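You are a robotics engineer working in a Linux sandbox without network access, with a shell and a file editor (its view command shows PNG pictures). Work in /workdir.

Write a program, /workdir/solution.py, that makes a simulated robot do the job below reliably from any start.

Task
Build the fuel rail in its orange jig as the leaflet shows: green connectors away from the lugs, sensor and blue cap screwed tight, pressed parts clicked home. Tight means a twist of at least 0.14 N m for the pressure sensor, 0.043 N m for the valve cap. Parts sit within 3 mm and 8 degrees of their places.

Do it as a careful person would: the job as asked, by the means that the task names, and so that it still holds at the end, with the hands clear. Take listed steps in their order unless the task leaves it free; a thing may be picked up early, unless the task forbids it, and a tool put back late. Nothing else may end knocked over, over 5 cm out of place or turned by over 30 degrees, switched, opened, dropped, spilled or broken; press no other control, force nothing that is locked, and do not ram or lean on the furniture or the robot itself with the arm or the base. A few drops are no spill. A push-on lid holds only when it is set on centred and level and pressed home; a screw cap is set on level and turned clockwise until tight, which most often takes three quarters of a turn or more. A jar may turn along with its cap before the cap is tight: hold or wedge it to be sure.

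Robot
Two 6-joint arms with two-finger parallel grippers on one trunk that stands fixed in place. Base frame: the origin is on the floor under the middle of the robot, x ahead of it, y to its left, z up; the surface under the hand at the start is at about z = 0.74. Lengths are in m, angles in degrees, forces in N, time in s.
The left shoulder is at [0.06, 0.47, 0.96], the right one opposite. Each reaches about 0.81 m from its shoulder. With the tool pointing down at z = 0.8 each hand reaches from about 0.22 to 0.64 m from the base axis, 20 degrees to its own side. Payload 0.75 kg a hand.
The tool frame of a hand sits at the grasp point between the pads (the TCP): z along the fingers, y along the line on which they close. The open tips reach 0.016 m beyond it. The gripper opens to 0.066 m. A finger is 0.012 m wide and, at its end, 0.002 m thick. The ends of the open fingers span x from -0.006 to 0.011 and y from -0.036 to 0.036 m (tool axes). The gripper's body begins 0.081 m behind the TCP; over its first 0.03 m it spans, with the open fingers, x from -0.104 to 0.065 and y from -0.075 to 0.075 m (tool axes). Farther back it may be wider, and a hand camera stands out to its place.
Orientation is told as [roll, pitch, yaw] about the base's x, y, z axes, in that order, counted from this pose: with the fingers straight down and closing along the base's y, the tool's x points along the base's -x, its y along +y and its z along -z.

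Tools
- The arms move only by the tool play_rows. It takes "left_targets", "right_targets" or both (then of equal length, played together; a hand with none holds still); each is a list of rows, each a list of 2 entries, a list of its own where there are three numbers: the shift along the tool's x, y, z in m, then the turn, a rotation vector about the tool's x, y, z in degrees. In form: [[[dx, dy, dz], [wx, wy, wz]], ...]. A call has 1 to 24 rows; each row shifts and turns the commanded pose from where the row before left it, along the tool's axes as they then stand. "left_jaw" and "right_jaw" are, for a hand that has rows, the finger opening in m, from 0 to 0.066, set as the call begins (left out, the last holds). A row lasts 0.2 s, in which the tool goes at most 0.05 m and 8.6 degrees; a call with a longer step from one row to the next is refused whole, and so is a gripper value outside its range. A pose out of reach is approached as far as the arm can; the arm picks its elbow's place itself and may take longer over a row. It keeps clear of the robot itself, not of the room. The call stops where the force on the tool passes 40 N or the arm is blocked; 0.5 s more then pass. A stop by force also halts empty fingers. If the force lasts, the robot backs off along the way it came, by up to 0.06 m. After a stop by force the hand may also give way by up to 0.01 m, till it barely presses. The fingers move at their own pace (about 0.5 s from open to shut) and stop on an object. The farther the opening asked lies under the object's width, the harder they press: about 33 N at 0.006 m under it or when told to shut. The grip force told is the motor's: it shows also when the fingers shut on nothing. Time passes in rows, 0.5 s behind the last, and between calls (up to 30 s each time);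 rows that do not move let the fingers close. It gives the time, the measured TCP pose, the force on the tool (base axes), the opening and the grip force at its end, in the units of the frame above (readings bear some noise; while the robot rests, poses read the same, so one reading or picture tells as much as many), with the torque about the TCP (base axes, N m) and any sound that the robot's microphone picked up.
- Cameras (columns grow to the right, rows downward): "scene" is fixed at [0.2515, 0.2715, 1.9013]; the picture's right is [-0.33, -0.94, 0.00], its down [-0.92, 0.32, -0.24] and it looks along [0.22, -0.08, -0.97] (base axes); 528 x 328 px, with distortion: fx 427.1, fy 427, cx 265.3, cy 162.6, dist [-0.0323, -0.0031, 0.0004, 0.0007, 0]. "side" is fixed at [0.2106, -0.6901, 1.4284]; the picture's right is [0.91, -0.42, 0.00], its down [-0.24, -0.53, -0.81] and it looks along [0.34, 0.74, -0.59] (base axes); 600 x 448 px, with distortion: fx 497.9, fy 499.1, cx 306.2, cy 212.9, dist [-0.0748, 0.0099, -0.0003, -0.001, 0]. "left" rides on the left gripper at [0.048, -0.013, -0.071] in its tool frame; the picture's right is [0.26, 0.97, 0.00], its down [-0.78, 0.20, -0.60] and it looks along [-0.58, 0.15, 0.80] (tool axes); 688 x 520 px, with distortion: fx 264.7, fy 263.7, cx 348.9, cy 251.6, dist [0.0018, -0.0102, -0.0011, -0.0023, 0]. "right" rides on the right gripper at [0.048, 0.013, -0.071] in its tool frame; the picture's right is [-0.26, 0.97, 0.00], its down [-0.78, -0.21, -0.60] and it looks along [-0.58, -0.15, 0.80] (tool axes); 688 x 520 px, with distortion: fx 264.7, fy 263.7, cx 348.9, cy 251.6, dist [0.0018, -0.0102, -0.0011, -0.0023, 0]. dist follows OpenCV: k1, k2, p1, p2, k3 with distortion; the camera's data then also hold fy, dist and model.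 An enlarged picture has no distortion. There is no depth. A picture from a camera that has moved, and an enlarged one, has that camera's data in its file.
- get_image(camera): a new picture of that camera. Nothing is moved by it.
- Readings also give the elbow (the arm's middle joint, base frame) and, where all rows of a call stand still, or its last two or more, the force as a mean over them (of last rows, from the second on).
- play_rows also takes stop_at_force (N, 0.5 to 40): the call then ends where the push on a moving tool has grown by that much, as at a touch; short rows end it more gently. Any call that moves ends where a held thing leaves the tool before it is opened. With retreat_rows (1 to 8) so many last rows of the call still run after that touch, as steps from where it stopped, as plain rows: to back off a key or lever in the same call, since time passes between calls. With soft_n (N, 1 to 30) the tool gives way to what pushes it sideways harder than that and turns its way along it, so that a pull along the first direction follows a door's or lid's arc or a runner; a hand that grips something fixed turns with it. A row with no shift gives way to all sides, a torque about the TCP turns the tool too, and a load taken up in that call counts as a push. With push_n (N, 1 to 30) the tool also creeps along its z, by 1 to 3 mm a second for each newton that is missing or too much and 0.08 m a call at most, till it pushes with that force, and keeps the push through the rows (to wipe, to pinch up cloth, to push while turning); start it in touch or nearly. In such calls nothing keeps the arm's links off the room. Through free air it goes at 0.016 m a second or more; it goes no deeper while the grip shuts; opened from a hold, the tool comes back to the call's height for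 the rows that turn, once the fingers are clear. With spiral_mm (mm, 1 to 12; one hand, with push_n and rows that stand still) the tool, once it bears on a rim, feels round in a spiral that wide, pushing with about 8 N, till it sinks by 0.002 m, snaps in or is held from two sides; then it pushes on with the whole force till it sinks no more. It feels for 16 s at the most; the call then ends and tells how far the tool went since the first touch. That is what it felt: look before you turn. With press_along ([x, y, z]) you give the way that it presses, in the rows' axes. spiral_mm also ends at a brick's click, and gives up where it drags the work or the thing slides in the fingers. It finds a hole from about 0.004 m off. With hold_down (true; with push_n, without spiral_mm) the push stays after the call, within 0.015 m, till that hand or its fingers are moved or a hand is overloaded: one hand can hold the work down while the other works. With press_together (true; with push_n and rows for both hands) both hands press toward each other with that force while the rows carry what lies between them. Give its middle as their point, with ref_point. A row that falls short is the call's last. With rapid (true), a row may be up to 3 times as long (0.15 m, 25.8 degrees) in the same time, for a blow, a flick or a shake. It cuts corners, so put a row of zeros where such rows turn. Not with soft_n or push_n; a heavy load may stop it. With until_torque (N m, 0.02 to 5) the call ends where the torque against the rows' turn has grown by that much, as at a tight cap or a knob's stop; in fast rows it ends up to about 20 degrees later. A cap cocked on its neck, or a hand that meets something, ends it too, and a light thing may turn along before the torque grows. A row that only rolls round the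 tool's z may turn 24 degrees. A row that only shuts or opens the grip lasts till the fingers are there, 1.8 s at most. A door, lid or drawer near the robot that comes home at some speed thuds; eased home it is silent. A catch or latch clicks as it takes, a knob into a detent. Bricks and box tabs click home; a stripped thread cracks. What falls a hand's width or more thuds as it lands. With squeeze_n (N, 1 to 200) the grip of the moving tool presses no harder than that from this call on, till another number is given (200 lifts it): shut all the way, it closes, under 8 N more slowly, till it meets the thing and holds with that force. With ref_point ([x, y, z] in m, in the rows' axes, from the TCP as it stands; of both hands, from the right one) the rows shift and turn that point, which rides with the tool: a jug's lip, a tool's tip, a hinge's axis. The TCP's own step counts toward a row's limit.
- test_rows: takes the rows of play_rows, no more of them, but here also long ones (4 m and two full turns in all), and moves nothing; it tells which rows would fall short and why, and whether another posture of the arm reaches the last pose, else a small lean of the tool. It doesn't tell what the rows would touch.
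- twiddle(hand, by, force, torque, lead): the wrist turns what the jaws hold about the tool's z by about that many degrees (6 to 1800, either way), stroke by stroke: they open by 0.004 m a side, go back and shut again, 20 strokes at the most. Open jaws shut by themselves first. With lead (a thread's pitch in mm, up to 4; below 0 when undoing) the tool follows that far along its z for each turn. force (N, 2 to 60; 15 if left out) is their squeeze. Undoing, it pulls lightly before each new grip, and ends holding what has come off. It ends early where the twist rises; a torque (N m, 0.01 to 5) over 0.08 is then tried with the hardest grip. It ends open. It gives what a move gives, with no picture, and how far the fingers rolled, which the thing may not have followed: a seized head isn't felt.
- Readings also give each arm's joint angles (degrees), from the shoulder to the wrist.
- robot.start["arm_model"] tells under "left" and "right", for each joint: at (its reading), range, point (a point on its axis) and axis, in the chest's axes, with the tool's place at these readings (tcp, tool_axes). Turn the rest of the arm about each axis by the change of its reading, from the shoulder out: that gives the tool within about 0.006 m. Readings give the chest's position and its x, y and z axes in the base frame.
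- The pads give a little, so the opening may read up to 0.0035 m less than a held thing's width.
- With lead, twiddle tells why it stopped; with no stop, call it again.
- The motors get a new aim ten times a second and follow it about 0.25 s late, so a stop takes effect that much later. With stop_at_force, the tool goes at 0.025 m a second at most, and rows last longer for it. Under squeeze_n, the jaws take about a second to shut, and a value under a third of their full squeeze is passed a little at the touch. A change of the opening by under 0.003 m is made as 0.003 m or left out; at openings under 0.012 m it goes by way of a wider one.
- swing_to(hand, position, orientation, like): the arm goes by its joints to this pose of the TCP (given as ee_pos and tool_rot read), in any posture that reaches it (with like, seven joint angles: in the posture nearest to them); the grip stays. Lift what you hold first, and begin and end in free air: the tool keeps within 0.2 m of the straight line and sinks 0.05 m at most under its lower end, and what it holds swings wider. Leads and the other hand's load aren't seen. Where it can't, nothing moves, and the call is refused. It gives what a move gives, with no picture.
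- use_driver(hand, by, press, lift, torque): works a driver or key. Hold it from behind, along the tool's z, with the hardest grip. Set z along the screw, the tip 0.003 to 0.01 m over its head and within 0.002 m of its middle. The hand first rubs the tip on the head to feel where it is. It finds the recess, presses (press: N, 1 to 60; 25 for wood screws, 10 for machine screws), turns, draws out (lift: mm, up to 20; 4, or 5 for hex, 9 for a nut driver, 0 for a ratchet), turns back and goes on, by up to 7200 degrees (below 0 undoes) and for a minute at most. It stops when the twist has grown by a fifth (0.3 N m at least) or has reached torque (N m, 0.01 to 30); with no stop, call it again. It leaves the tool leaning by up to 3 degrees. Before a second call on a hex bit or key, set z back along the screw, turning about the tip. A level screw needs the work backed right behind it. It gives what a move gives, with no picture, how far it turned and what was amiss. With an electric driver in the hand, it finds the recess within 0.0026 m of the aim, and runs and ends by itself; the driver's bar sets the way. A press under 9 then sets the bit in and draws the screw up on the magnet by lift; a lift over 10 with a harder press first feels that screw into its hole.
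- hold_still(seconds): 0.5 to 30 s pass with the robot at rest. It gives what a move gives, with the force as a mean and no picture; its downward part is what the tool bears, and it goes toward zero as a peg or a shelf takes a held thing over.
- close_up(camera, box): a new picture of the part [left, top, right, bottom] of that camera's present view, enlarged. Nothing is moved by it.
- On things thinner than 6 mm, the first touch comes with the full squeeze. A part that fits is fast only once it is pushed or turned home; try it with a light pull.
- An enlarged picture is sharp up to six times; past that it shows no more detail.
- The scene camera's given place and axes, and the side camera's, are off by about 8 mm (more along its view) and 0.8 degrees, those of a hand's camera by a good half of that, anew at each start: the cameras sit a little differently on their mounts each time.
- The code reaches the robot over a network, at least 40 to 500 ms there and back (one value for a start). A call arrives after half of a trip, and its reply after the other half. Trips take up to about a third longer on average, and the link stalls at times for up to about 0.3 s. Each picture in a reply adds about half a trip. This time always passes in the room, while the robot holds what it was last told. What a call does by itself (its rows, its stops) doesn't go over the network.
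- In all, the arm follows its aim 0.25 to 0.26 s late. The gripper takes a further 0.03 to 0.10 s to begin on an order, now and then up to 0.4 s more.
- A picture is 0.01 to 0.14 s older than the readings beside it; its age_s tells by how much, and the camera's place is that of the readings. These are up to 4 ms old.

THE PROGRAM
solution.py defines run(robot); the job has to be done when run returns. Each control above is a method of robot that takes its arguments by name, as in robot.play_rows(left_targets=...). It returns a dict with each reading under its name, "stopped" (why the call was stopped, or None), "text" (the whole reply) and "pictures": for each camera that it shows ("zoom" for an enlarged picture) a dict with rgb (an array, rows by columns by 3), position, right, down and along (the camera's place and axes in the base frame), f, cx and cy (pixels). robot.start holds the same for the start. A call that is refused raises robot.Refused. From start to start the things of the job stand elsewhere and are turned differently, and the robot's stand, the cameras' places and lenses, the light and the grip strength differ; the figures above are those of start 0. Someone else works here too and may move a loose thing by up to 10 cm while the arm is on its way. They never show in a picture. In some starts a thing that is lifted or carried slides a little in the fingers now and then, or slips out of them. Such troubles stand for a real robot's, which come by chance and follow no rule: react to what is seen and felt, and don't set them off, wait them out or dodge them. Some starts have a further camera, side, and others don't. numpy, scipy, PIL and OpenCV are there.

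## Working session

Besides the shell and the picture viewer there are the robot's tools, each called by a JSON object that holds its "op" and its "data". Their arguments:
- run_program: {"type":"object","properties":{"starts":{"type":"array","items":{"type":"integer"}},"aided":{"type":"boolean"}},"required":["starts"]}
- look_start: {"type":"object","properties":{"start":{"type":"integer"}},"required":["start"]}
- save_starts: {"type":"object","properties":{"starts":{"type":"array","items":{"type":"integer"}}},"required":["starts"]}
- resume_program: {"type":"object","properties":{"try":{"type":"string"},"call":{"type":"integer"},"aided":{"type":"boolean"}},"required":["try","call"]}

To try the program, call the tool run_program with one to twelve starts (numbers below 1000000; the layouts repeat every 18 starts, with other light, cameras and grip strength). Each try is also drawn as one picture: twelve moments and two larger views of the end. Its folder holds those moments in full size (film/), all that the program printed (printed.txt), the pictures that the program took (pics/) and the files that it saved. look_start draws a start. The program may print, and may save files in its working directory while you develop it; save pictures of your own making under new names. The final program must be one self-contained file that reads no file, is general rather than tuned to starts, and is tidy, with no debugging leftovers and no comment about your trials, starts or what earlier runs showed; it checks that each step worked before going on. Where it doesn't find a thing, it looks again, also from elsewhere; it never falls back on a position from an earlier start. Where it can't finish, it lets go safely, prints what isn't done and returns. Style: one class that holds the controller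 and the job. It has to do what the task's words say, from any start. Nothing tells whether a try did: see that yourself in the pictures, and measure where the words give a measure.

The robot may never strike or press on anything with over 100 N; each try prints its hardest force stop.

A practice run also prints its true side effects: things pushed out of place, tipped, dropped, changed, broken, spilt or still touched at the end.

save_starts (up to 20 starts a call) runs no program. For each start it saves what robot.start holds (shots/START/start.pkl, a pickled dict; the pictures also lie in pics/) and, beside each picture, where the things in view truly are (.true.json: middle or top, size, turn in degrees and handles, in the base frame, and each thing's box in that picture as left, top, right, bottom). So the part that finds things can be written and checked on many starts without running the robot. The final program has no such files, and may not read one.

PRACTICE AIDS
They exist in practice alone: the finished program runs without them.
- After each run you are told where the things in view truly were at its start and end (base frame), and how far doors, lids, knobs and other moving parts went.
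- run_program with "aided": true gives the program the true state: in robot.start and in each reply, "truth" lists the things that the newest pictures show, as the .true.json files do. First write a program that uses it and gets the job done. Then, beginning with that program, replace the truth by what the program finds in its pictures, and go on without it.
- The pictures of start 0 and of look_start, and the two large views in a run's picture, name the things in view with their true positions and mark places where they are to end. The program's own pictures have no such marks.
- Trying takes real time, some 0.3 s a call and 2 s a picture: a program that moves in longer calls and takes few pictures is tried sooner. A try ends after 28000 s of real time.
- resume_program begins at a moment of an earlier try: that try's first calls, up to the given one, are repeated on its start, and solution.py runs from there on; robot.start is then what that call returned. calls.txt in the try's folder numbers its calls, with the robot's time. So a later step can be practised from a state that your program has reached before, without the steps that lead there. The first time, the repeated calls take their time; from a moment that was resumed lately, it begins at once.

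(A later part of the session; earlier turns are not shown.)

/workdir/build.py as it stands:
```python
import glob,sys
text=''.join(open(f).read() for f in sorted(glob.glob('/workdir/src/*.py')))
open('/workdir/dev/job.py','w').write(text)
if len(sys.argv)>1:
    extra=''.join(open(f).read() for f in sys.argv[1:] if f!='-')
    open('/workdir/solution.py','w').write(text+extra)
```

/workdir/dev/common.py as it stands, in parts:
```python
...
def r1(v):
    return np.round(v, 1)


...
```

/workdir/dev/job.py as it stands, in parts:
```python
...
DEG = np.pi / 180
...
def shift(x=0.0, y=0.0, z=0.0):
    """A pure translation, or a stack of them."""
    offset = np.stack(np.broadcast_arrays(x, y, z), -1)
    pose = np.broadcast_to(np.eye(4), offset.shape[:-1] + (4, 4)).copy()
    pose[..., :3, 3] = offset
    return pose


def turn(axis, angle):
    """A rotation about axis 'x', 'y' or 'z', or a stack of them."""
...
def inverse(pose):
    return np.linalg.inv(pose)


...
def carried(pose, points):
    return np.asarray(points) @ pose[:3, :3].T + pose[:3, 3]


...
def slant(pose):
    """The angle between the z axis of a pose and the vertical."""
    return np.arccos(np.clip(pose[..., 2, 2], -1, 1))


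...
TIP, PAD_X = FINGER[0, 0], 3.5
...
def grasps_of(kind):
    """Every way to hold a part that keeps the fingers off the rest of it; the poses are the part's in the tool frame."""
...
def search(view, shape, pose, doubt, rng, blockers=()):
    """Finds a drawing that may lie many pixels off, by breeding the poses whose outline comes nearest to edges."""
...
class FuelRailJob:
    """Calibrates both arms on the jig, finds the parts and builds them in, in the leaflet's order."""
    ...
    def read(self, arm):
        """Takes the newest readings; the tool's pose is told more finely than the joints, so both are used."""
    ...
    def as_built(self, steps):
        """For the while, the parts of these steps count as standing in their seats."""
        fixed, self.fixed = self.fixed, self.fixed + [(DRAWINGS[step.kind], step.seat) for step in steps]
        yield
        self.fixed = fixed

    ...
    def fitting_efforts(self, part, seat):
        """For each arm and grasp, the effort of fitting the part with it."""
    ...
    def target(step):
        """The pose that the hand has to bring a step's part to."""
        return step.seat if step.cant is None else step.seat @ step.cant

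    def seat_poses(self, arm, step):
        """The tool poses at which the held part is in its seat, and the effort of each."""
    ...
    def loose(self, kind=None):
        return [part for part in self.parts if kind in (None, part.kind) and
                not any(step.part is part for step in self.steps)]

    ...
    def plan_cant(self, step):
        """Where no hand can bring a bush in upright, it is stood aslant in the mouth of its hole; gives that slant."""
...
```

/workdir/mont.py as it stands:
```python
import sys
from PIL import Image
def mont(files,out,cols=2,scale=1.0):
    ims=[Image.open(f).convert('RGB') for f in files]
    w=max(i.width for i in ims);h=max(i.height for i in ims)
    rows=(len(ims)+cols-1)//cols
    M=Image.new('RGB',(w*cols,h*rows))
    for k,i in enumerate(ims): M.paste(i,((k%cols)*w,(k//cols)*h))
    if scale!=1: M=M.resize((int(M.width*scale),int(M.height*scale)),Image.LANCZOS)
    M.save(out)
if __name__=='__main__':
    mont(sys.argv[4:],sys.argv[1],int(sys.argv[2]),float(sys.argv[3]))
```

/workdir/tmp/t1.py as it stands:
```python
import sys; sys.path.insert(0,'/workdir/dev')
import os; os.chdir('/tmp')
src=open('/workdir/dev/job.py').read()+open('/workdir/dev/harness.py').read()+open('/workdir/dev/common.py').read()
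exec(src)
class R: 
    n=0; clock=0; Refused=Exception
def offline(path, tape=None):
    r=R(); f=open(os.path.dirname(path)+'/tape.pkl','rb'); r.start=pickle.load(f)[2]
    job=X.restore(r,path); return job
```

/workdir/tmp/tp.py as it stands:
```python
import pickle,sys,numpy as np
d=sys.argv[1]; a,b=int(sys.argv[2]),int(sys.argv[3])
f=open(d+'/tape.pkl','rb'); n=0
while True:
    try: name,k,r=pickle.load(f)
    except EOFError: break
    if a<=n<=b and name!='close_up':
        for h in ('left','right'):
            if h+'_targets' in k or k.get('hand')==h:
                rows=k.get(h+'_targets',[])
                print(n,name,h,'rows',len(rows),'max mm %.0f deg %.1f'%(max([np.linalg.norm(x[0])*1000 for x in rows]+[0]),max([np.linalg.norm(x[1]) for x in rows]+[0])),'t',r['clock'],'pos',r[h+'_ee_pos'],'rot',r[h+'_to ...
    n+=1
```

```bash
cd /workdir; for d in runs/056_*; do echo $d; grep -E "snap [0-9]|Trace|Error" $d/log.txt | cut -d' ' -f5- | awk '{k=$1; if(k!=l){printf "\n%s %s: ",$1,$2; l=k}; printf "%s(%s) %s | ", $3,$4,$NF}'; echo; done
```

```text
runs/056_start23
held(0.75) 26 | open(0.84) 0 | nudged(0.84) 0 | END(0.85) 0 | 
1 B: held(0.66) 28 | open(0.70) 32 | END(0.69) 26 | 
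2 C: held(0.65) 29 | open(0.78) 23 | nudged(0.76) 19 | END(0.82) 20 | 
3 A: held(0.74) 26 | open(0.80) 22 | nudged(0.84) 0 | END(0.85) 0 | 
4 B: held(0.78) 26 | open(0.78) 23 | END(0.81) 24 | 
runs/056_start45
held(0.77) 20 | open(0.77) 20 | nudged(0.23) 34 | END(0.21) 22 | 
1 B: held(0.79) 20 | open(0.77) 20 | END(0.82) 20 | 
2 C: held(0.75) 26 | open(0.73) 21 | nudged(0.84) 0 | END(0.85) 0 | 
3 A: held(0.76) 26 | open(0.84) 0 | nudged(0.84) 0 | END(0.85) 0 | 
4 B: held(0.74) 26 | open(0.84) 0 | END(0.85) 0 | 
5 C: held(0.77) 26 | open(0.79) 22 | nudged(0.84) 0 | END(0.84) 0 | 
6 A: held(0.74) 26 | open(0.78) 23 | nudged(0.84) 0 | END(0.84) 0 | 
7 B: held(0.74) 26 | open(0.79) 22 | END(0.80) 22 | 
8 C: held(0.73) 26 | open(0.80) 22 | nudged(0.85) 0 | END(0.84) 0 | 
9 A: held(0.75) 27 | open(0.77) 21 | nudged(0.85) 0 | END(0.85) 0 | 
10 B: held(0.74) 26 | open(0.80) 22 | END(0.78) 23 | 
11 C: held(0.78) 26 | open(0.79) 21 | nudged(0.85) 0 | END(0.84) 0 | 
12 A: held(0.76) 26 | open(0.80) 23 | nudged(0.84) 0 | END(0.85) 0 | 
13 B: held(0.74) 27 | open(0.79) 23 | END(0.82) 24 | 
14 C: held(0.79) 26 | open(0.80) 23 | nudged(0.85) 0 | END(0.84) 0 | 
15 A: held(0.77) 27 | open(0.78) 23 | nudged(0.85) 0 | END(0.84) 0 | 
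16 B: held(0.75) 25 | open(0.78) 21 | END(0.82) 22 | 
17 C: held(0.75) 27 | open(0.80) 22 | nudged(0.84) 0 | END(0.84) 0 | 
18 A: held(0.74) 26 | open(0.79) 23 | nudged(0.85) 0 | END(0.84) 0 | 
19 B: held(0.75) 26 | open(0.80) 22 | END(0.82) 22 | 
20 C: held(0.75) 26 | open(0.76) 24 | nudged(0.85) 0 | END(0.85) 0 | 
runs/056_start54
held(0.75) 26 | open(0.78) 19 | nudged(0.84) 0 | END(0.85) 0 | 
1 B: held(0.73) 26 | open(0.82) 0 | END(0.84) 0 | 
2 C: held(0.71) 26 | open(0.82) 0 | nudged(0.82) 0 | END(0.63) 1 | 
3 A: held(0.71) 27 | open(0.78) 22 | nudged(0.83) 0 | END(0.84) 0 | 
4 B: held(0.70) 24 | open(0.77) 23 | END(0.82) 23 | 
5 C: held(0.74) 27 | open(0.83) 0 | nudged(0.83) 0 | END(0.84) 0 | 
6 A: held(0.72) 26 | open(0.76) 22 | nudged(0.84) 0 | END(0.84) 0 | 
```

```bash
cd /workdir; grep -n -E "snap 0 |snap 2 |nudged by|tool axes" runs/056_start45/log.txt | head -24; echo; grep -n -E "snap [0-9]|nudged by|tool axes" runs/056_start23/log.txt | head -40; tail -30 runs/056_start23/log.txt | cut -c1-200; tail -22 runs/056_start54/log.txt | cut -c1-200; cd runs; python3 ../mont.py /workdir/tmp/m.png 4 0.5 056_start45/b00_{held,open,nudged,END}.jpg 056_start23/b02_{held,open,nudged,END}.jpg 056_start45/b02_{held,open,nudged,END}.jpg
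```

```text
47:#198 t=401 cpu=75   tool axes y [-0.91 -0.26 -0.32] z [ 0.28  0.17 -0.94] opening 26.8
48:#199 t=401 cpu=75 snap 0 A held 0.77 [1.2 0.2 4.5] [-0.35  0.01  0.94] lean 20
49:#201 t=403 cpu=75 snap 0 A open 0.77 [1.5 0.2 4.4] [-0.35  0.01  0.94] lean 20
50:#203 t=406 cpu=75   nudged by [7.1 3.4 6.5]
51:#204 t=406 cpu=76 snap 0 A nudged 0.23 [-3.4  0.1  5.5] [0.56 0.02 0.83] lean 34
52:#207 t=409 cpu=77 snap 0 A END 0.21 [0.5 0.9 5.1] [ 0.09 -0.36  0.93] lean 22
146:#330 t=676 cpu=166   tool axes y [-0.91 -0.26 -0.32] z [ 0.29  0.15 -0.95] opening 26.8
162:#355 t=707 cpu=168   tool axes y [-0.87 -0.26 -0.41] z [ 0.38  0.17 -0.91] opening 23.3
163:#356 t=707 cpu=169 snap 2 C held 0.75 [ 0.6 -0.6  5.5] [-0.44  0.03  0.9 ] lean 26
164:#358 t=708 cpu=169 snap 2 C open 0.73 [ 1.4 -0.4  3. ] [-0.36  0.02  0.93] lean 21
165:#360 t=711 cpu=169   nudged by [6.8 2.2 1.9]
166:#361 t=711 cpu=169 snap 2 C nudged 0.84 [-0.2 -0.1  1.7] [-0.  0.  1.] lean 0
167:#365 t=715 cpu=169 snap 2 C END 0.85 [-0.7 -0.2  1.6] [-0. -0.  1.] lean 0
184:#394 t=773 cpu=183   tool axes y [-0.78 -0.5  -0.37] z [ 0.35  0.15 -0.93] opening 26.8
187:#399 t=777 cpu=183   nudged by [4.3 3.2 7.6]
206:#431 t=837 cpu=198   tool axes y [-0.88 -0.25 -0.41] z [ 0.37  0.17 -0.91] opening 26.8
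226:#465 t=897 cpu=213   tool axes y [-0.87 -0.26 -0.42] z [ 0.39  0.17 -0.91] opening 26.8
229:#470 t=901 cpu=214   nudged by [7.4 2.4 3.8]
248:#503 t=960 cpu=228   tool axes y [-0.87 -0.25 -0.42] z [ 0.39  0.17 -0.91] opening 26.8
251:#508 t=964 cpu=228   nudged by [6.8 3.3 4.8]
270:#543 t=1027 cpu=243   tool axes y [-0.87 -0.25 -0.43] z [ 0.39  0.18 -0.9 ] opening 26.8
291:#582 t=1095 cpu=260   tool axes y [-0.87 -0.26 -0.41] z [ 0.38  0.17 -0.91] opening 26.8
294:#587 t=1100 cpu=260   nudged by [6.6 3.2 5.8]
313:#622 t=1163 cpu=275   tool axes y [-0.87 -0.26 -0.43] z [ 0.39  0.18 -0.9 ] opening 26.8

70:#259 t=550 cpu=97   tool axes y [-0.87 -0.26 -0.42] z [ 0.39  0.18 -0.9 ] opening 26.8
71:#260 t=550 cpu=97 snap 0 A held 0.75 [ 2.1 -0.2  5. ] [-0.44  0.03  0.9 ] lean 26
72:#262 t=552 cpu=97 snap 0 A open 0.84 [ 0.3 -0.3  1.1] [0. 0. 1.] lean 0
73:#264 t=555 cpu=97   nudged by [8.6 3.5 5.4]
74:#265 t=555 cpu=97 snap 0 A nudged 0.84 [ 0.6 -0.1  1.4] [0.01 0.   1.  ] lean 0
75:#268 t=558 cpu=98 snap 0 A END 0.85 [0.4 0.  1.6] [ 0. -0.  1.] lean 0
92:#299 t=621 cpu=111   tool axes y [-0.85 -0.26 -0.45] z [ 0.42  0.18 -0.89] opening 26.8
93:#300 t=621 cpu=111 snap 1 B held 0.66 [3.3 0.2 5.9] [-0.47  0.01  0.88] lean 28
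94:#302 t=623 cpu=111 snap 1 B open 0.70 [ 3.  -0.1  4.8] [-0.52 -0.04  0.85] lean 32
95:#305 t=626 cpu=111 snap 1 B END 0.69 [ 2.5 -0.2  3.6] [-0.44 -0.02  0.9 ] lean 26
108:#322 t=654 cpu=113   tool axes y [-0.79 -0.5  -0.36] z [ 0.33  0.15 -0.93] opening 23.3
109:#323 t=654 cpu=114 snap 2 C held 0.65 [ 2.9 -0.2  6.4] [-0.48  0.04  0.87] lean 29
110:#325 t=656 cpu=114 snap 2 C open 0.78 [1.4 0.  3.9] [-0.39  0.09  0.92] lean 23
111:#327 t=660 cpu=114   nudged by [6.  4.  1.1]
112:#328 t=660 cpu=114 snap 2 C nudged 0.76 [ 1.  -0.8  3.7] [-0.2   0.26  0.94] lean 19
113:#332 t=665 cpu=115 snap 2 C END 0.82 [ 1.7 -0.1  4.3] [-0.34  0.05  0.94] lean 20
146:#397 t=821 cpu=168   tool axes y [-0.85 -0.26 -0.46] z [ 0.42  0.18 -0.89] opening 26.8
147:#398 t=821 cpu=169 snap 3 A held 0.74 [ 1.9 -0.2  4.8] [-0.44  0.    0.9 ] lean 26
148:#400 t=823 cpu=169 snap 3 A open 0.80 [ 1.4 -0.3  4.4] [-0.37 -0.    0.93] lean 22
149:#402 t=826 cpu=169   nudged by [6.6 2.4 5.1]
150:#403 t=826 cpu=169 snap 3 A nudged 0.84 [ 0.2 -0.6  1.3] [0. 0. 1.] lean 0
151:#406 t=830 cpu=169 snap 3 A END 0.85 [-0.  -0.4  1.5] [ 0. -0.  1.] lean 0
173:#450 t=928 cpu=197   tool axes y [-0.85 -0.27 -0.46] z [ 0.43  0.18 -0.89] opening 26.8
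174:#451 t=928 cpu=197 snap 4 B held 0.78 [ 1.3 -0.3  4.7] [-0.44 -0.    0.9 ] lean 26
175:#453 t=930 cpu=197 snap 4 B open 0.78 [ 1.1 -0.5  4.2] [-0.39  0.01  0.92] lean 23
176:#456 t=933 cpu=197 snap 4 B END 0.81 [ 1.3 -0.4  4.4] [-0.4   0.    0.92] lean 24
#1037 t=2034 cpu=354 take bush [ 167.  -194.4    0.8] tilt 0
#1039 t=2041 cpu=354   follow bush f1039_120.jpg merit 0.85 [-1.1 -1.3  0. ] [-0. -0.  0.]
#1043 t=2049 cpu=354   close_on left w 17.8 end 0 lean 10 open 26.3 FAILED q [ 69.  57.  48. -11.  73.  68.]
#1043 t=2049 cpu=356 take bush [ 165.9 -195.7    0.8] tilt 0
#1045 t=2054 cpu=357   follow bush f1045_121.jpg merit 0.85 [-3.8 -0.7  0.1] [-0.  -0.   0.1]
#1049 t=2062 cpu=357   close_on left w 17.8 end 0 lean 10 open 26.3 FAILED q [66. 51. 61. -4. 62. 20.]
#1049 t=2062 cpu=359 take bush [ 162.1 -196.5    0.9] tilt 0
#1051 t=2068 cpu=360   follow bush f1051_122.jpg merit 0.85 [0.2 0.3 0.1] [ 0. -0.  0.]
#1055 t=2076 cpu=360   close_on left w 17.8 end 0 lean 10 open 26.3 FAILED q [ 61.  62.  38.   9.  82. -93.]
#1055 t=2076 cpu=362 take bush [ 162.3 -196.1    1. ] tilt 0
#1057 t=2083 cpu=363   follow bush f1057_123.jpg merit 0.27 [-4.7 -5.1 -0. ] [-0.  -0.  -0.1]
#1057 t=2083 cpu=363   follow bush f1057_124.jpg merit 0.82 [-0.   0.2 -0.1] [-0.3 -0.3  4.1]
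#1057 t=2083 cpu=363   follow bush f1057_125.jpg merit 0.29 [-0.1  0.1  0. ] [ 0.   0.1 -0. ]
#1057 t=2083 cpu=363   follow bush f1057_126.jpg merit 0.22 [ 0.3 -0.1  0. ] [-0.1 -0.   0. ]
#1057 t=2083 cpu=363   follow bush f1057_127.jpg merit 0.24 [-0.5  0.7  0.2] [-0.1 -7.3  2.5]
#1061 t=2096 cpu=364   follow bush f1061_128.jpg merit 0.74 [ 0.3 -0.2  0.4] [-0.  -0.   0.1]
#1064 t=2102 cpu=364   close_on right w 9.8 end 1 lean -90 open 8.5 [ 0.8 -0.9] q [ 60.  43.  84.   1.  56. -64.]
#1065 t=2104 cpu=364 meeting cost 6.7 fitting 5.2
#1070 t=2119 cpu=364   follow bush f1070_129.jpg merit 0.79 [0.3 0.6 0.8] [-0.   1.  -0.4]
#1074 t=2126 cpu=364   close_on left w 17.8 end 0 lean 10 open 26.3 FAILED q [34. 38. 76. 39. 69. 93.]
#1075 t=2128 cpu=364 handed [False, True] [26.3, 8.5]
#1075 t=2128 cpu=364 meeting cost 6.7 fitting 5.2
#1080 t=2141 cpu=365   follow bush f1080_130.jpg merit 0.80 [-0.3  0.2  0.7] [-0.4  0.9 -0.3]
#1084 t=2148 cpu=365   close_on left w 17.8 end 0 lean 10 open 26.3 FAILED q [ 41.  30. 100.  62.  29.  80.]
#1085 t=2150 cpu=365 handed [False, True] [26.3, 8.5]
#1088 t=2165 cpu=371   follow bush f1088_131.jpg merit 0.73 [-0.   0.5  1. ] [ 1.8 -0.1 -0.1]
#1092 t=2173 cpu=371 put down True [  89.7 -203.7    9.2]
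#1092 t=2173 cpu=372 take bush [  89.7 -203.7    9.2] tilt 90
#1094 t=2176 cpu=372   follow bush f1094_132.jpg merit 0.73 [ 0.2 -1.2  0.4] [-0.1 -0.2  0.3]
#1097 t=2182 cpu=372   close_on right w 9.8 end 1 lean -90 open 8.5 [-0.4 -1.9] q [62. 52. 66.  1. 64. 66.]
#532 t=1097 cpu=210   follow bush f0532_78.jpg merit 0.84 [-0.4  1.1  0.2] [-0. -0.  0.]
#535 t=1103 cpu=210   close_on left w 17.8 end 0 lean 10 open 16.5 [-2.6 -1.9] q [-14.  36.  97.  -0.  38.  -8.]
#538 t=1116 cpu=220   follow bush f0538_79.jpg merit 0.79 [ 0.2 -0.5  1.1] [0.3 0.1 0. ]
#542 t=1124 cpu=220 put down True [-471.6   -1.8    0.3]
#542 t=1124 cpu=221 take bush [-471.6   -1.8    0.3] tilt 0
#544 t=1128 cpu=222   follow bush f0544_80.jpg merit 0.82 [-1.3  1.5  0.2] [-0.  0.  0.]
#547 t=1134 cpu=222   close_on left w 17.8 end 0 lean 10 open 16.5 [-0.9 -1.4] q [-13.  33. 102.   1.  35. -15.]
#550 t=1147 cpu=232   follow bush f0550_81.jpg merit 0.78 [ 0.1 -1.   1.1] [-0.2  0.1 -0. ]
#554 t=1155 cpu=232 put down True [-486.5  -12.7    0.3]
#554 t=1155 cpu=234 take bush [-486.5  -12.7    0.3] tilt 0
#556 t=1158 cpu=234   follow bush f0556_82.jpg merit 0.84 [-1.2  1.6  0.2] [-0.  0.  0.]
#559 t=1164 cpu=234   close_on left w 17.8 end 0 lean 10 open 16.5 [-1.5 -2.2] q [-15.  32. 104.   1.  34. -14.]
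#562 t=1179 cpu=245   follow bush f0562_83.jpg merit 0.77 [ 0.2 -0.9  1.2] [-0.   0.3 -0. ]
#566 t=1186 cpu=245 put down True [-485.3  -69.7    0.3]
#566 t=1186 cpu=246 take bush [-485.3  -69.7    0.3] tilt 0
#568 t=1190 cpu=247   follow bush f0568_84.jpg merit 0.84 [-0.7  1.3  0.2] [-0.  0.  0.]
#571 t=1196 cpu=247   close_on left w 17.8 end 0 lean 10 open 16.5 [-2.  -1.3] q [-19.  25. 117.   8.  30. -43.]
#574 t=1210 cpu=257   follow bush f0574_85.jpg merit 0.76 [-0.6 -0.9  0.9] [ 0.2 -0.2  0. ]
#578 t=1218 cpu=257 put down True [-419.1  -17.1    0.3]
#578 t=1218 cpu=259 take bush [-419.1  -17.1    0.3] tilt 0
#580 t=1222 cpu=259   follow bush f0580_86.jpg merit 0.84 [0.4 1.7 0.2] [-0.  0.  0.]
#583 t=1228 cpu=259   close_on left w 17.8 end 0 lean 10 open 16.5 [-2.  -1.9] q [ -6.  29. 109.   1.  32. -13.]
```

View /workdir/tmp/m.png

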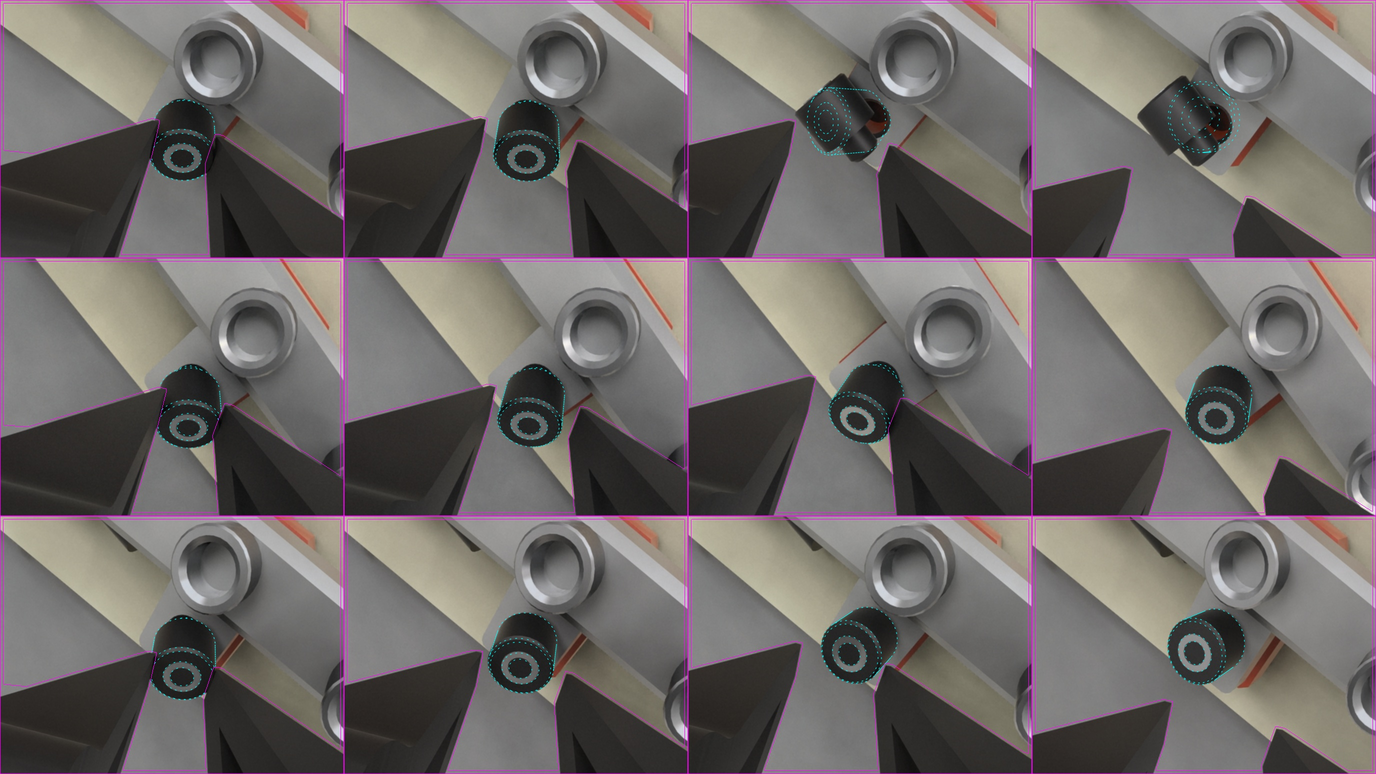

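```bash
cd /workdir; sed -n '176,215p' runs/056_start23/log.txt | cut -c1-190; grep -c FAILED runs/056_start23/log.txt; grep close_on runs/056_start23/log.txt | awk '{print $1,$5,$7,$9,$11,$13,$14,$15,$16}' | tail -60 | column -c 200; python3 tmp/tp.py runs/056_start23 1039 1044
```

```text
#456 t=933 cpu=197 snap 4 B END 0.81 [ 1.3 -0.4  4.4] [-0.4   0.    0.92] lean 24
#456 t=933 cpu=198   cant [-0.4  0.   0.9] 26.0
#457 t=936 cpu=198   look_at bush left covered [0. 0.] -> 0.00
#458 t=936 cpu=198   follow rail f0458_55.jpg merit 0.79 [ 0.  -0.4  0.3] [0.1 0.  0.2]
#458 t=936 cpu=198   follow bush f0458_56.jpg merit 0.45 [-4.3  0.9  0.6] [-8.5 -8.4 79.3]
#458 t=936 cpu=199   follow bush f0458_57.jpg merit 0.67 [-4.9 -0.1 -0.9] [ -10.3   -2.7 -176.4]
#458 t=936 cpu=199   inspect 0.67 [ 2.  -0.2  4.1] lean 25.3 spin -172.0
#458 t=936 cpu=199 take bush [95.  25.8 32.9] tilt 25
#460 t=940 cpu=199   follow bush f0460_58.jpg merit 0.83 [-0.7  0.1  0.2] [ 0.3  2.6 -0.9]
#463 t=945 cpu=199   close_on left w 17.8 end 0 lean 10 open 16.6 [-0.6  0.9] q [40. 58. 49. 15. 51. 20.]
   #464 play_rows: stopped in row 2 (left hand): the held thing left the tool; the commanded pose is now the measured one
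#467 t=951 cpu=199 LOST bush
#467 t=951 cpu=199 survey [89.05 27.55  0.  ] 73.76017805117361
#473 t=956 cpu=199 views 4
#473 t=956 cpu=200 surveyed; missing ['bush'] rss 475 128
#473 t=956 cpu=200 survey [89.05 27.55  0.  ] 173.76017805117363
#483 t=974 cpu=201 views 6
#483 t=974 cpu=202 surveyed; missing ['bush'] rss 475 128
#483 t=974 cpu=202 survey None 2000.0
#533 t=1049 cpu=204 views 32
#533 t=1049 cpu=211 surveyed; missing ['bush'] rss 507 134
#533 t=1049 cpu=211 take bush [404.1  57.8   9.4] tilt 92
#535 t=1059 cpu=212   follow bush f0535_59.jpg merit 0.84 [0.3 0.3 0.3] [ 1.2 -2.1  0.2]
#538 t=1065 cpu=212   close_on right w 9.8 end 1 lean 90 open 8.5 [-0.1 -0.1] q [17. 51. 67.  1. 64. 79.]
#539 t=1067 cpu=212 meeting cost 6.7 fitting 5.3
#543 t=1078 cpu=212   follow bush f0543_60.jpg merit 0.82 [-0.3  0.8  0.2] [-1.8 -0.9 -0.3]
#546 t=1084 cpu=212   close_on left w 17.8 end 0 lean 10 open 16.3 [-0.5  0.1] q [41. 55. 55. 50. 92. 58.]
#548 t=1088 cpu=212 handed [True, False] [16.3, 18.5]
#551 t=1097 cpu=212   follow bush f0551_61.jpg merit 0.73 [-0.4  0.4  0.4] [-0.4 -0.2 -0.2]
#551 t=1097 cpu=213   follow rail f0551_62.jpg merit 0.78 [-0.  -0.   0.2] [-0.   0.1  0.1]
#553 t=1099 cpu=213   follow bush f0553_63.jpg merit 0.77 [-0.   0.  -0.1] [-0.1  0.  -0. ]
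#553 t=1099 cpu=213   follow rail f0553_64.jpg merit 0.79 [-0.1 -0.1  0.2] [-0.   0.   0.1]
#555 t=1101 cpu=213   follow bush f0555_65.jpg merit 0.77 [ 0.   0.  -0.1] [-0.1  0.  -0.1]
#555 t=1101 cpu=213   follow rail f0555_66.jpg merit 0.79 [ 0.  -0.1  0.2] [-0.   0.   0.1]
#583 t=1142 cpu=213   push left at [ 2.7  3.6 20.7] 3:20.6 5:20.3 no click [ 0.5  1.4 20.7] open 16.3 q [41. 58. 43. 10. 57. 67.]
#586 t=1146 cpu=213   follow bush f0586_67.jpg merit 0.76 [ 0.2 -0.   0.1] [-0.5 -0.8 -0.2]
#586 t=1146 cpu=213   follow rail f0586_68.jpg merit 0.75 [ 0.6 -0.3  0.3] [-0.   0.1  0.2]
#588 t=1148 cpu=214   follow bush f0588_69.jpg merit 0.75 [-0.   0.1 -0. ] [0.1 0.  0.1]
#588 t=1148 cpu=214   follow rail f0588_70.jpg merit 0.77 [0.4 0.  0.2] [-0.   0.1  0.1]
#590 t=1150 cpu=214   follow bush f0590_71.jpg merit 0.74 [ 0. -0.  0.] [-0.1 -0.  -0.1]
23
1040 swing_to left rows 0 max mm 0 deg 0.0 t 2042.8 pos [0.3028, -0.0691, 0.8254] rot [0.4, -10.9, -3.6] w 0.0462 ff 0.0 F [5.3, -14.4, 3.3]  
1041 play_rows left rows 11 max mm 38 deg 2.8 t 2045.7 pos [0.3081, -0.0633, 0.7585] rot [1.6, -10.2, -3.9] w 0.0266 ff 0.8 F [13.1, -30.0, -3.9]  
1042 play_rows left rows 1 max mm 0 deg 0.0 t 2046.7 pos [0.3081, -0.0632, 0.7585] rot [1.6, -10.3, -4.0] w 0.0266 ff 0.3 F [11.4, -28.5, -4.8]  
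1043 play_rows left rows 6 max mm 22 deg 2.1 t 2048.7 pos [0.3, -0.0606, 0.7937] rot [2.3, -10.2, -4.1] w 0.0263 ff 0.0 F [-6.5, 19.1, -0.5]  
1044 play_rows left rows 11 max mm 14 deg 7.8 t 2054.1 pos [0.3037, -0.0567, 0.8185] rot [1.1, -9.1, -63.8] w 0.0462 ff 0.0 F [-8.7, 18.5, -1.0]  bash: column: command not found
```

```bash
cd /workdir; python3 - <<'E'
import pickle,glob,numpy as np
np.set_printoptions(precision=2,suppress=True,linewidth=200)
def load(f):
    out=[]
    with open(f,'rb') as h:
        try:
            while True: out.append(pickle.load(h))
        except EOFError: pass
    return out
for f in sorted(glob.glob('runs/05[56]*/drives.pkl')):
    d=load(f); b=np.degrees(np.array([x[6] for x in d]))
    print(f, abs(b).max(0).ravel())
E
grep -n "def stand_up" -A12 src_bak5/h_fit.py
```

```text
runs/055_start20/drives.pkl [0.04 0.11 0.08 0.06 0.11 0.1  0.04 0.11 0.1  0.07 0.08 0.18]
runs/055_start23/drives.pkl [0.03 0.12 0.18 0.06 0.14 0.08 0.03 0.11 0.2  0.07 0.18 0.2 ]
runs/055_start45/drives.pkl [0.01 0.08 0.09 0.08 0.07 0.14 0.02 0.08 0.04 0.08 0.09 0.07]
runs/055_start52/drives.pkl [0.02 0.1  0.1  0.06 0.12 0.1  0.03 0.11 0.11 0.05 0.13 0.09]
runs/055_start54/drives.pkl [0.05 0.09 0.15 0.08 0.09 0.09 0.05 0.09 0.1  0.06 0.07 0.18]
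runs/055_start63/drives.pkl [0.07 0.09 0.16 0.1  0.11 0.13 0.08 0.06 0.11 0.16 0.1  0.17]
runs/055_start65/drives.pkl [0.02 0.13 0.15 0.14 0.1  0.16 0.04 0.09 0.12 0.12 0.08 0.13]
runs/055_start70/drives.pkl [0.03 0.09 0.12 0.08 0.1  0.14 0.03 0.09 0.13 0.19 0.1  0.21]
runs/055_start83/drives.pkl [0.01 0.11 0.16 0.08 0.12 0.05 0.03 0.15 0.06 0.1  0.15 0.12]
runs/056_start23/drives.pkl [0.06 1.   0.64 0.11 0.21 0.16 0.07 0.95 0.67 0.29 0.32 0.15]
runs/056_start45/drives.pkl [0.04 0.11 0.18 0.08 0.12 0.2  0.04 0.11 0.13 0.2  0.15 0.16]
runs/056_start54/drives.pkl [0.05 0.13 0.14 0.1  0.15 0.12 0.07 0.13 0.15 0.15 0.16 0.12]
184:    def stand_up(self, arm, step):
185-        """Opens the fingers at a part that stands aslant in its hole, and nudges its head over its foot."""
186-        lean, width = step.cant[:3, 2] * (1, 1, 0), arm.opening
187-        self.grip(arm, grasps_of(step.kind).openings[arm.held.grasp])
188-        self.move(arm, shift(*-13 * lean - (arm.opening - width) / 2 * unit(lean)) @ self.pose(arm), 2)
189-
190-    def fit(self, arm, step, seat):
191-        """Lays, presses or screws the held part into its seat, and checks it; one that won't go in is kept in hand."""
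192-        part, depth = arm.held, step.depth - (self.target(step) - step.seat)[2, 3]
193-        most = PUSHES.get(part.kind, 30) if step.cant is None else 5
194-        height = self.push(arm, seat @ inverse(part.in_hand), part.in_hand[:3, 3], depth, most)
195-        home = self.clicked
196-        if self.slipped(arm):
```

```bash
cd /workdir; python3 build.py; cat > tmp/c1.py <<'E'
exec(open('/workdir/tmp/t1.py').read())
import glob
for s in (54,45,23):
    job=offline(sorted(glob.glob('/workdir/runs/056_start%d/state*.pkl'%s))[-1])
    step=job.steps[6]; part=job.loose('bush')[0]; g=grasps_of('bush')
    with job.as_built(job.steps[2:3]):
        step.cant=FuelRailJob.plan_cant(job,step)
        print(s,'cant',step.cant[:3,2],r1(slant(step.cant)/DEG))
        fit=job.fitting_efforts(part,job.target(step))
        i=fit.min(1).argmin(); arm=job.arms[i]
        for k in sorted(range(0,len(g.leans),24),key=lambda k:fit[i,k])[:5]:
            arm.held=part; part.grasp=k
            row=[]
            for dz in (-3,-2,-1,0,1,2):
                part.in_hand=shift(0,0,dz)@g.poses[k]
                row.append(job.seat_poses(arm,step)[1].min())
            row2=[]
            for dx in (-2,2):
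                part.in_hand=shift(dx,0,0)@g.poses[k]
                row2.append(job.seat_poses(arm,step)[1].min())
            print('  lean %.0f depth %.1f height %.1f'%(g.leans[k]/DEG,g.depths[k],carried(inverse(g.poses[k]),(PAD_X,0,g.depths[k]))[2]),'%.1f'%fit[i,k],r1(row),r1(row2))
        arm.held=None
        for tilt in (14,20,26,30,34):
            print('   tilt',tilt,r1([job.fitting_efforts(part,step.seat@shift(z=7.8)@turn('z',a*DEG)@turn('y',tilt*DEG)@shift(z=-4)).min() for a in (120,135,150,165,180,195)]))
E
python3 tmp/c1.py
```

```text
54 cant [-0.44  0.    0.9 ] 26.0
  lean 10 depth 11.3 height 20.3 4.8 [9.9 9.  7.4 4.8 3.3 3.3] [inf 3.4]
  lean 10 depth 13.8 height 16.5 5.5 [inf 9.4 8.5 5.5 5.5 5.5] [inf 4.1]
  lean 10 depth 13.8 height 20.3 5.7 [6.5 5.8 5.  5.7 4.9 4.9] [6.3 4.3]
  lean -10 depth 13.8 height 20.3 7.9 [inf inf inf 7.9 7.9 7.8] [6.4 inf]
  lean 0 depth 11.3 height 20.3 7.9 [ inf 16.5 15.1  7.9  7.6  7.3] [10.2 13.8]
   tilt 14 [inf inf inf inf inf inf]
   tilt 20 [ inf  inf 13.3  7.4  8.1  inf]
   tilt 26 [19.8 11.1  7.8  5.1  4.8  5.6]
   tilt 30 [13.8 10.3  6.5  4.7  5.4  5.2]
   tilt 34 [14.3  9.3  6.1  4.1  5.4 10.6]
45 cant [-0.34  0.    0.94] 20.0
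  lean 10 depth 11.3 height 20.3 4.7 [5.  7.5 4.8 4.7 4.7 4.6] [inf 4.8]
  lean 10 depth 13.8 height 20.3 7.1 [7.2 7.2 7.1 7.1 7.8 5.5] [inf 5.9]
  lean 10 depth 11.3 height 16.5 9.8 [inf inf inf 9.8 7.2 7.7] [inf 4.5]
  lean 10 depth 13.8 height 16.5 10.6 [ inf 10.2  9.2 10.6  9.6  8.6] [inf 5.1]
  lean -170 depth 11.3 height 16.5 inf [inf inf inf inf inf inf] [inf inf]
   tilt 14 [ inf  inf  inf  inf  inf 21.4]
   tilt 20 [25.8  inf  9.7  6.1  4.7 13.7]
   tilt 26 [16.5  9.2  6.2  4.8  4.5  5.4]
   tilt 30 [12.7  9.4  5.8  4.5  5.   5.1]
   tilt 34 [12.9  8.5  5.5  3.7  5.  10.5]
23 cant [-0.44  0.    0.9 ] 26.0
  lean 10 depth 11.3 height 20.3 4.8 [9.9 8.9 7.4 4.8 3.2 3.2] [inf 3.4]
  lean 10 depth 13.8 height 16.5 5.5 [inf 9.4 8.4 5.5 5.5 5.4] [inf 4.1]
  lean 10 depth 13.8 height 20.3 5.7 [6.5 5.8 4.9 5.7 4.9 4.8] [6.3 4.3]
  lean -10 depth 13.8 height 20.3 8.3 [inf inf inf 8.3 8.2 8.2] [6.8 inf]
  lean 0 depth 11.3 height 20.3 15.2 [ inf  inf  inf 15.2 15.2 15.2] [20.4 20.5]
   tilt 14 [inf inf inf inf inf inf]
   tilt 20 [28.1  inf 12.7  7.   7.3  inf]
   tilt 26 [18.8 10.4  7.2  5.1  4.8  5.7]
   tilt 30 [13.4 10.2  6.4  4.7  5.4  5.2]
   tilt 34 [14.2  9.2  6.   4.   5.4 10.7]
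```

```bash
cd /workdir; python3 - <<'E'
import re,glob,numpy as np
rows=[]
for f in glob.glob('runs/05[2-5]*/log.txt'):
    for l in open(f):
        m=re.search(r'close_on \w+ w ([\d.]+) .* open [\d.]+ \[\s*(-?[\d.]+)\s+(-?[\d.]+)\s*\]',l)
        if m: rows.append([float(x) for x in m.groups()])
r=np.array(rows); r=r[r[:,0]!=22]
print(len(r), r[:,1:].mean(0), r[:,1:].std(0))
for t in (1,1.3,1.6,2,2.5): print(t,(np.hypot(r[:,1],r[:,2])>t).mean().round(2),(abs(r[:,1])>t).mean().round(2),(r[:,2]<-t).mean().round(2),(r[:,2]>t).mean().round(2))
E
grep -h "close_on.*FAILED" runs/05[2-5]*/log.txt | wc -l
```

```text
507 [ 0.12781065 -0.11242604] [0.97868594 1.03855813]
1 0.58 0.27 0.17 0.13
1.3 0.4 0.15 0.11 0.07
1.6 0.27 0.09 0.07 0.03
2 0.12 0.05 0.03 0.01
2.5 0.06 0.01 0.01 0.0
3
```

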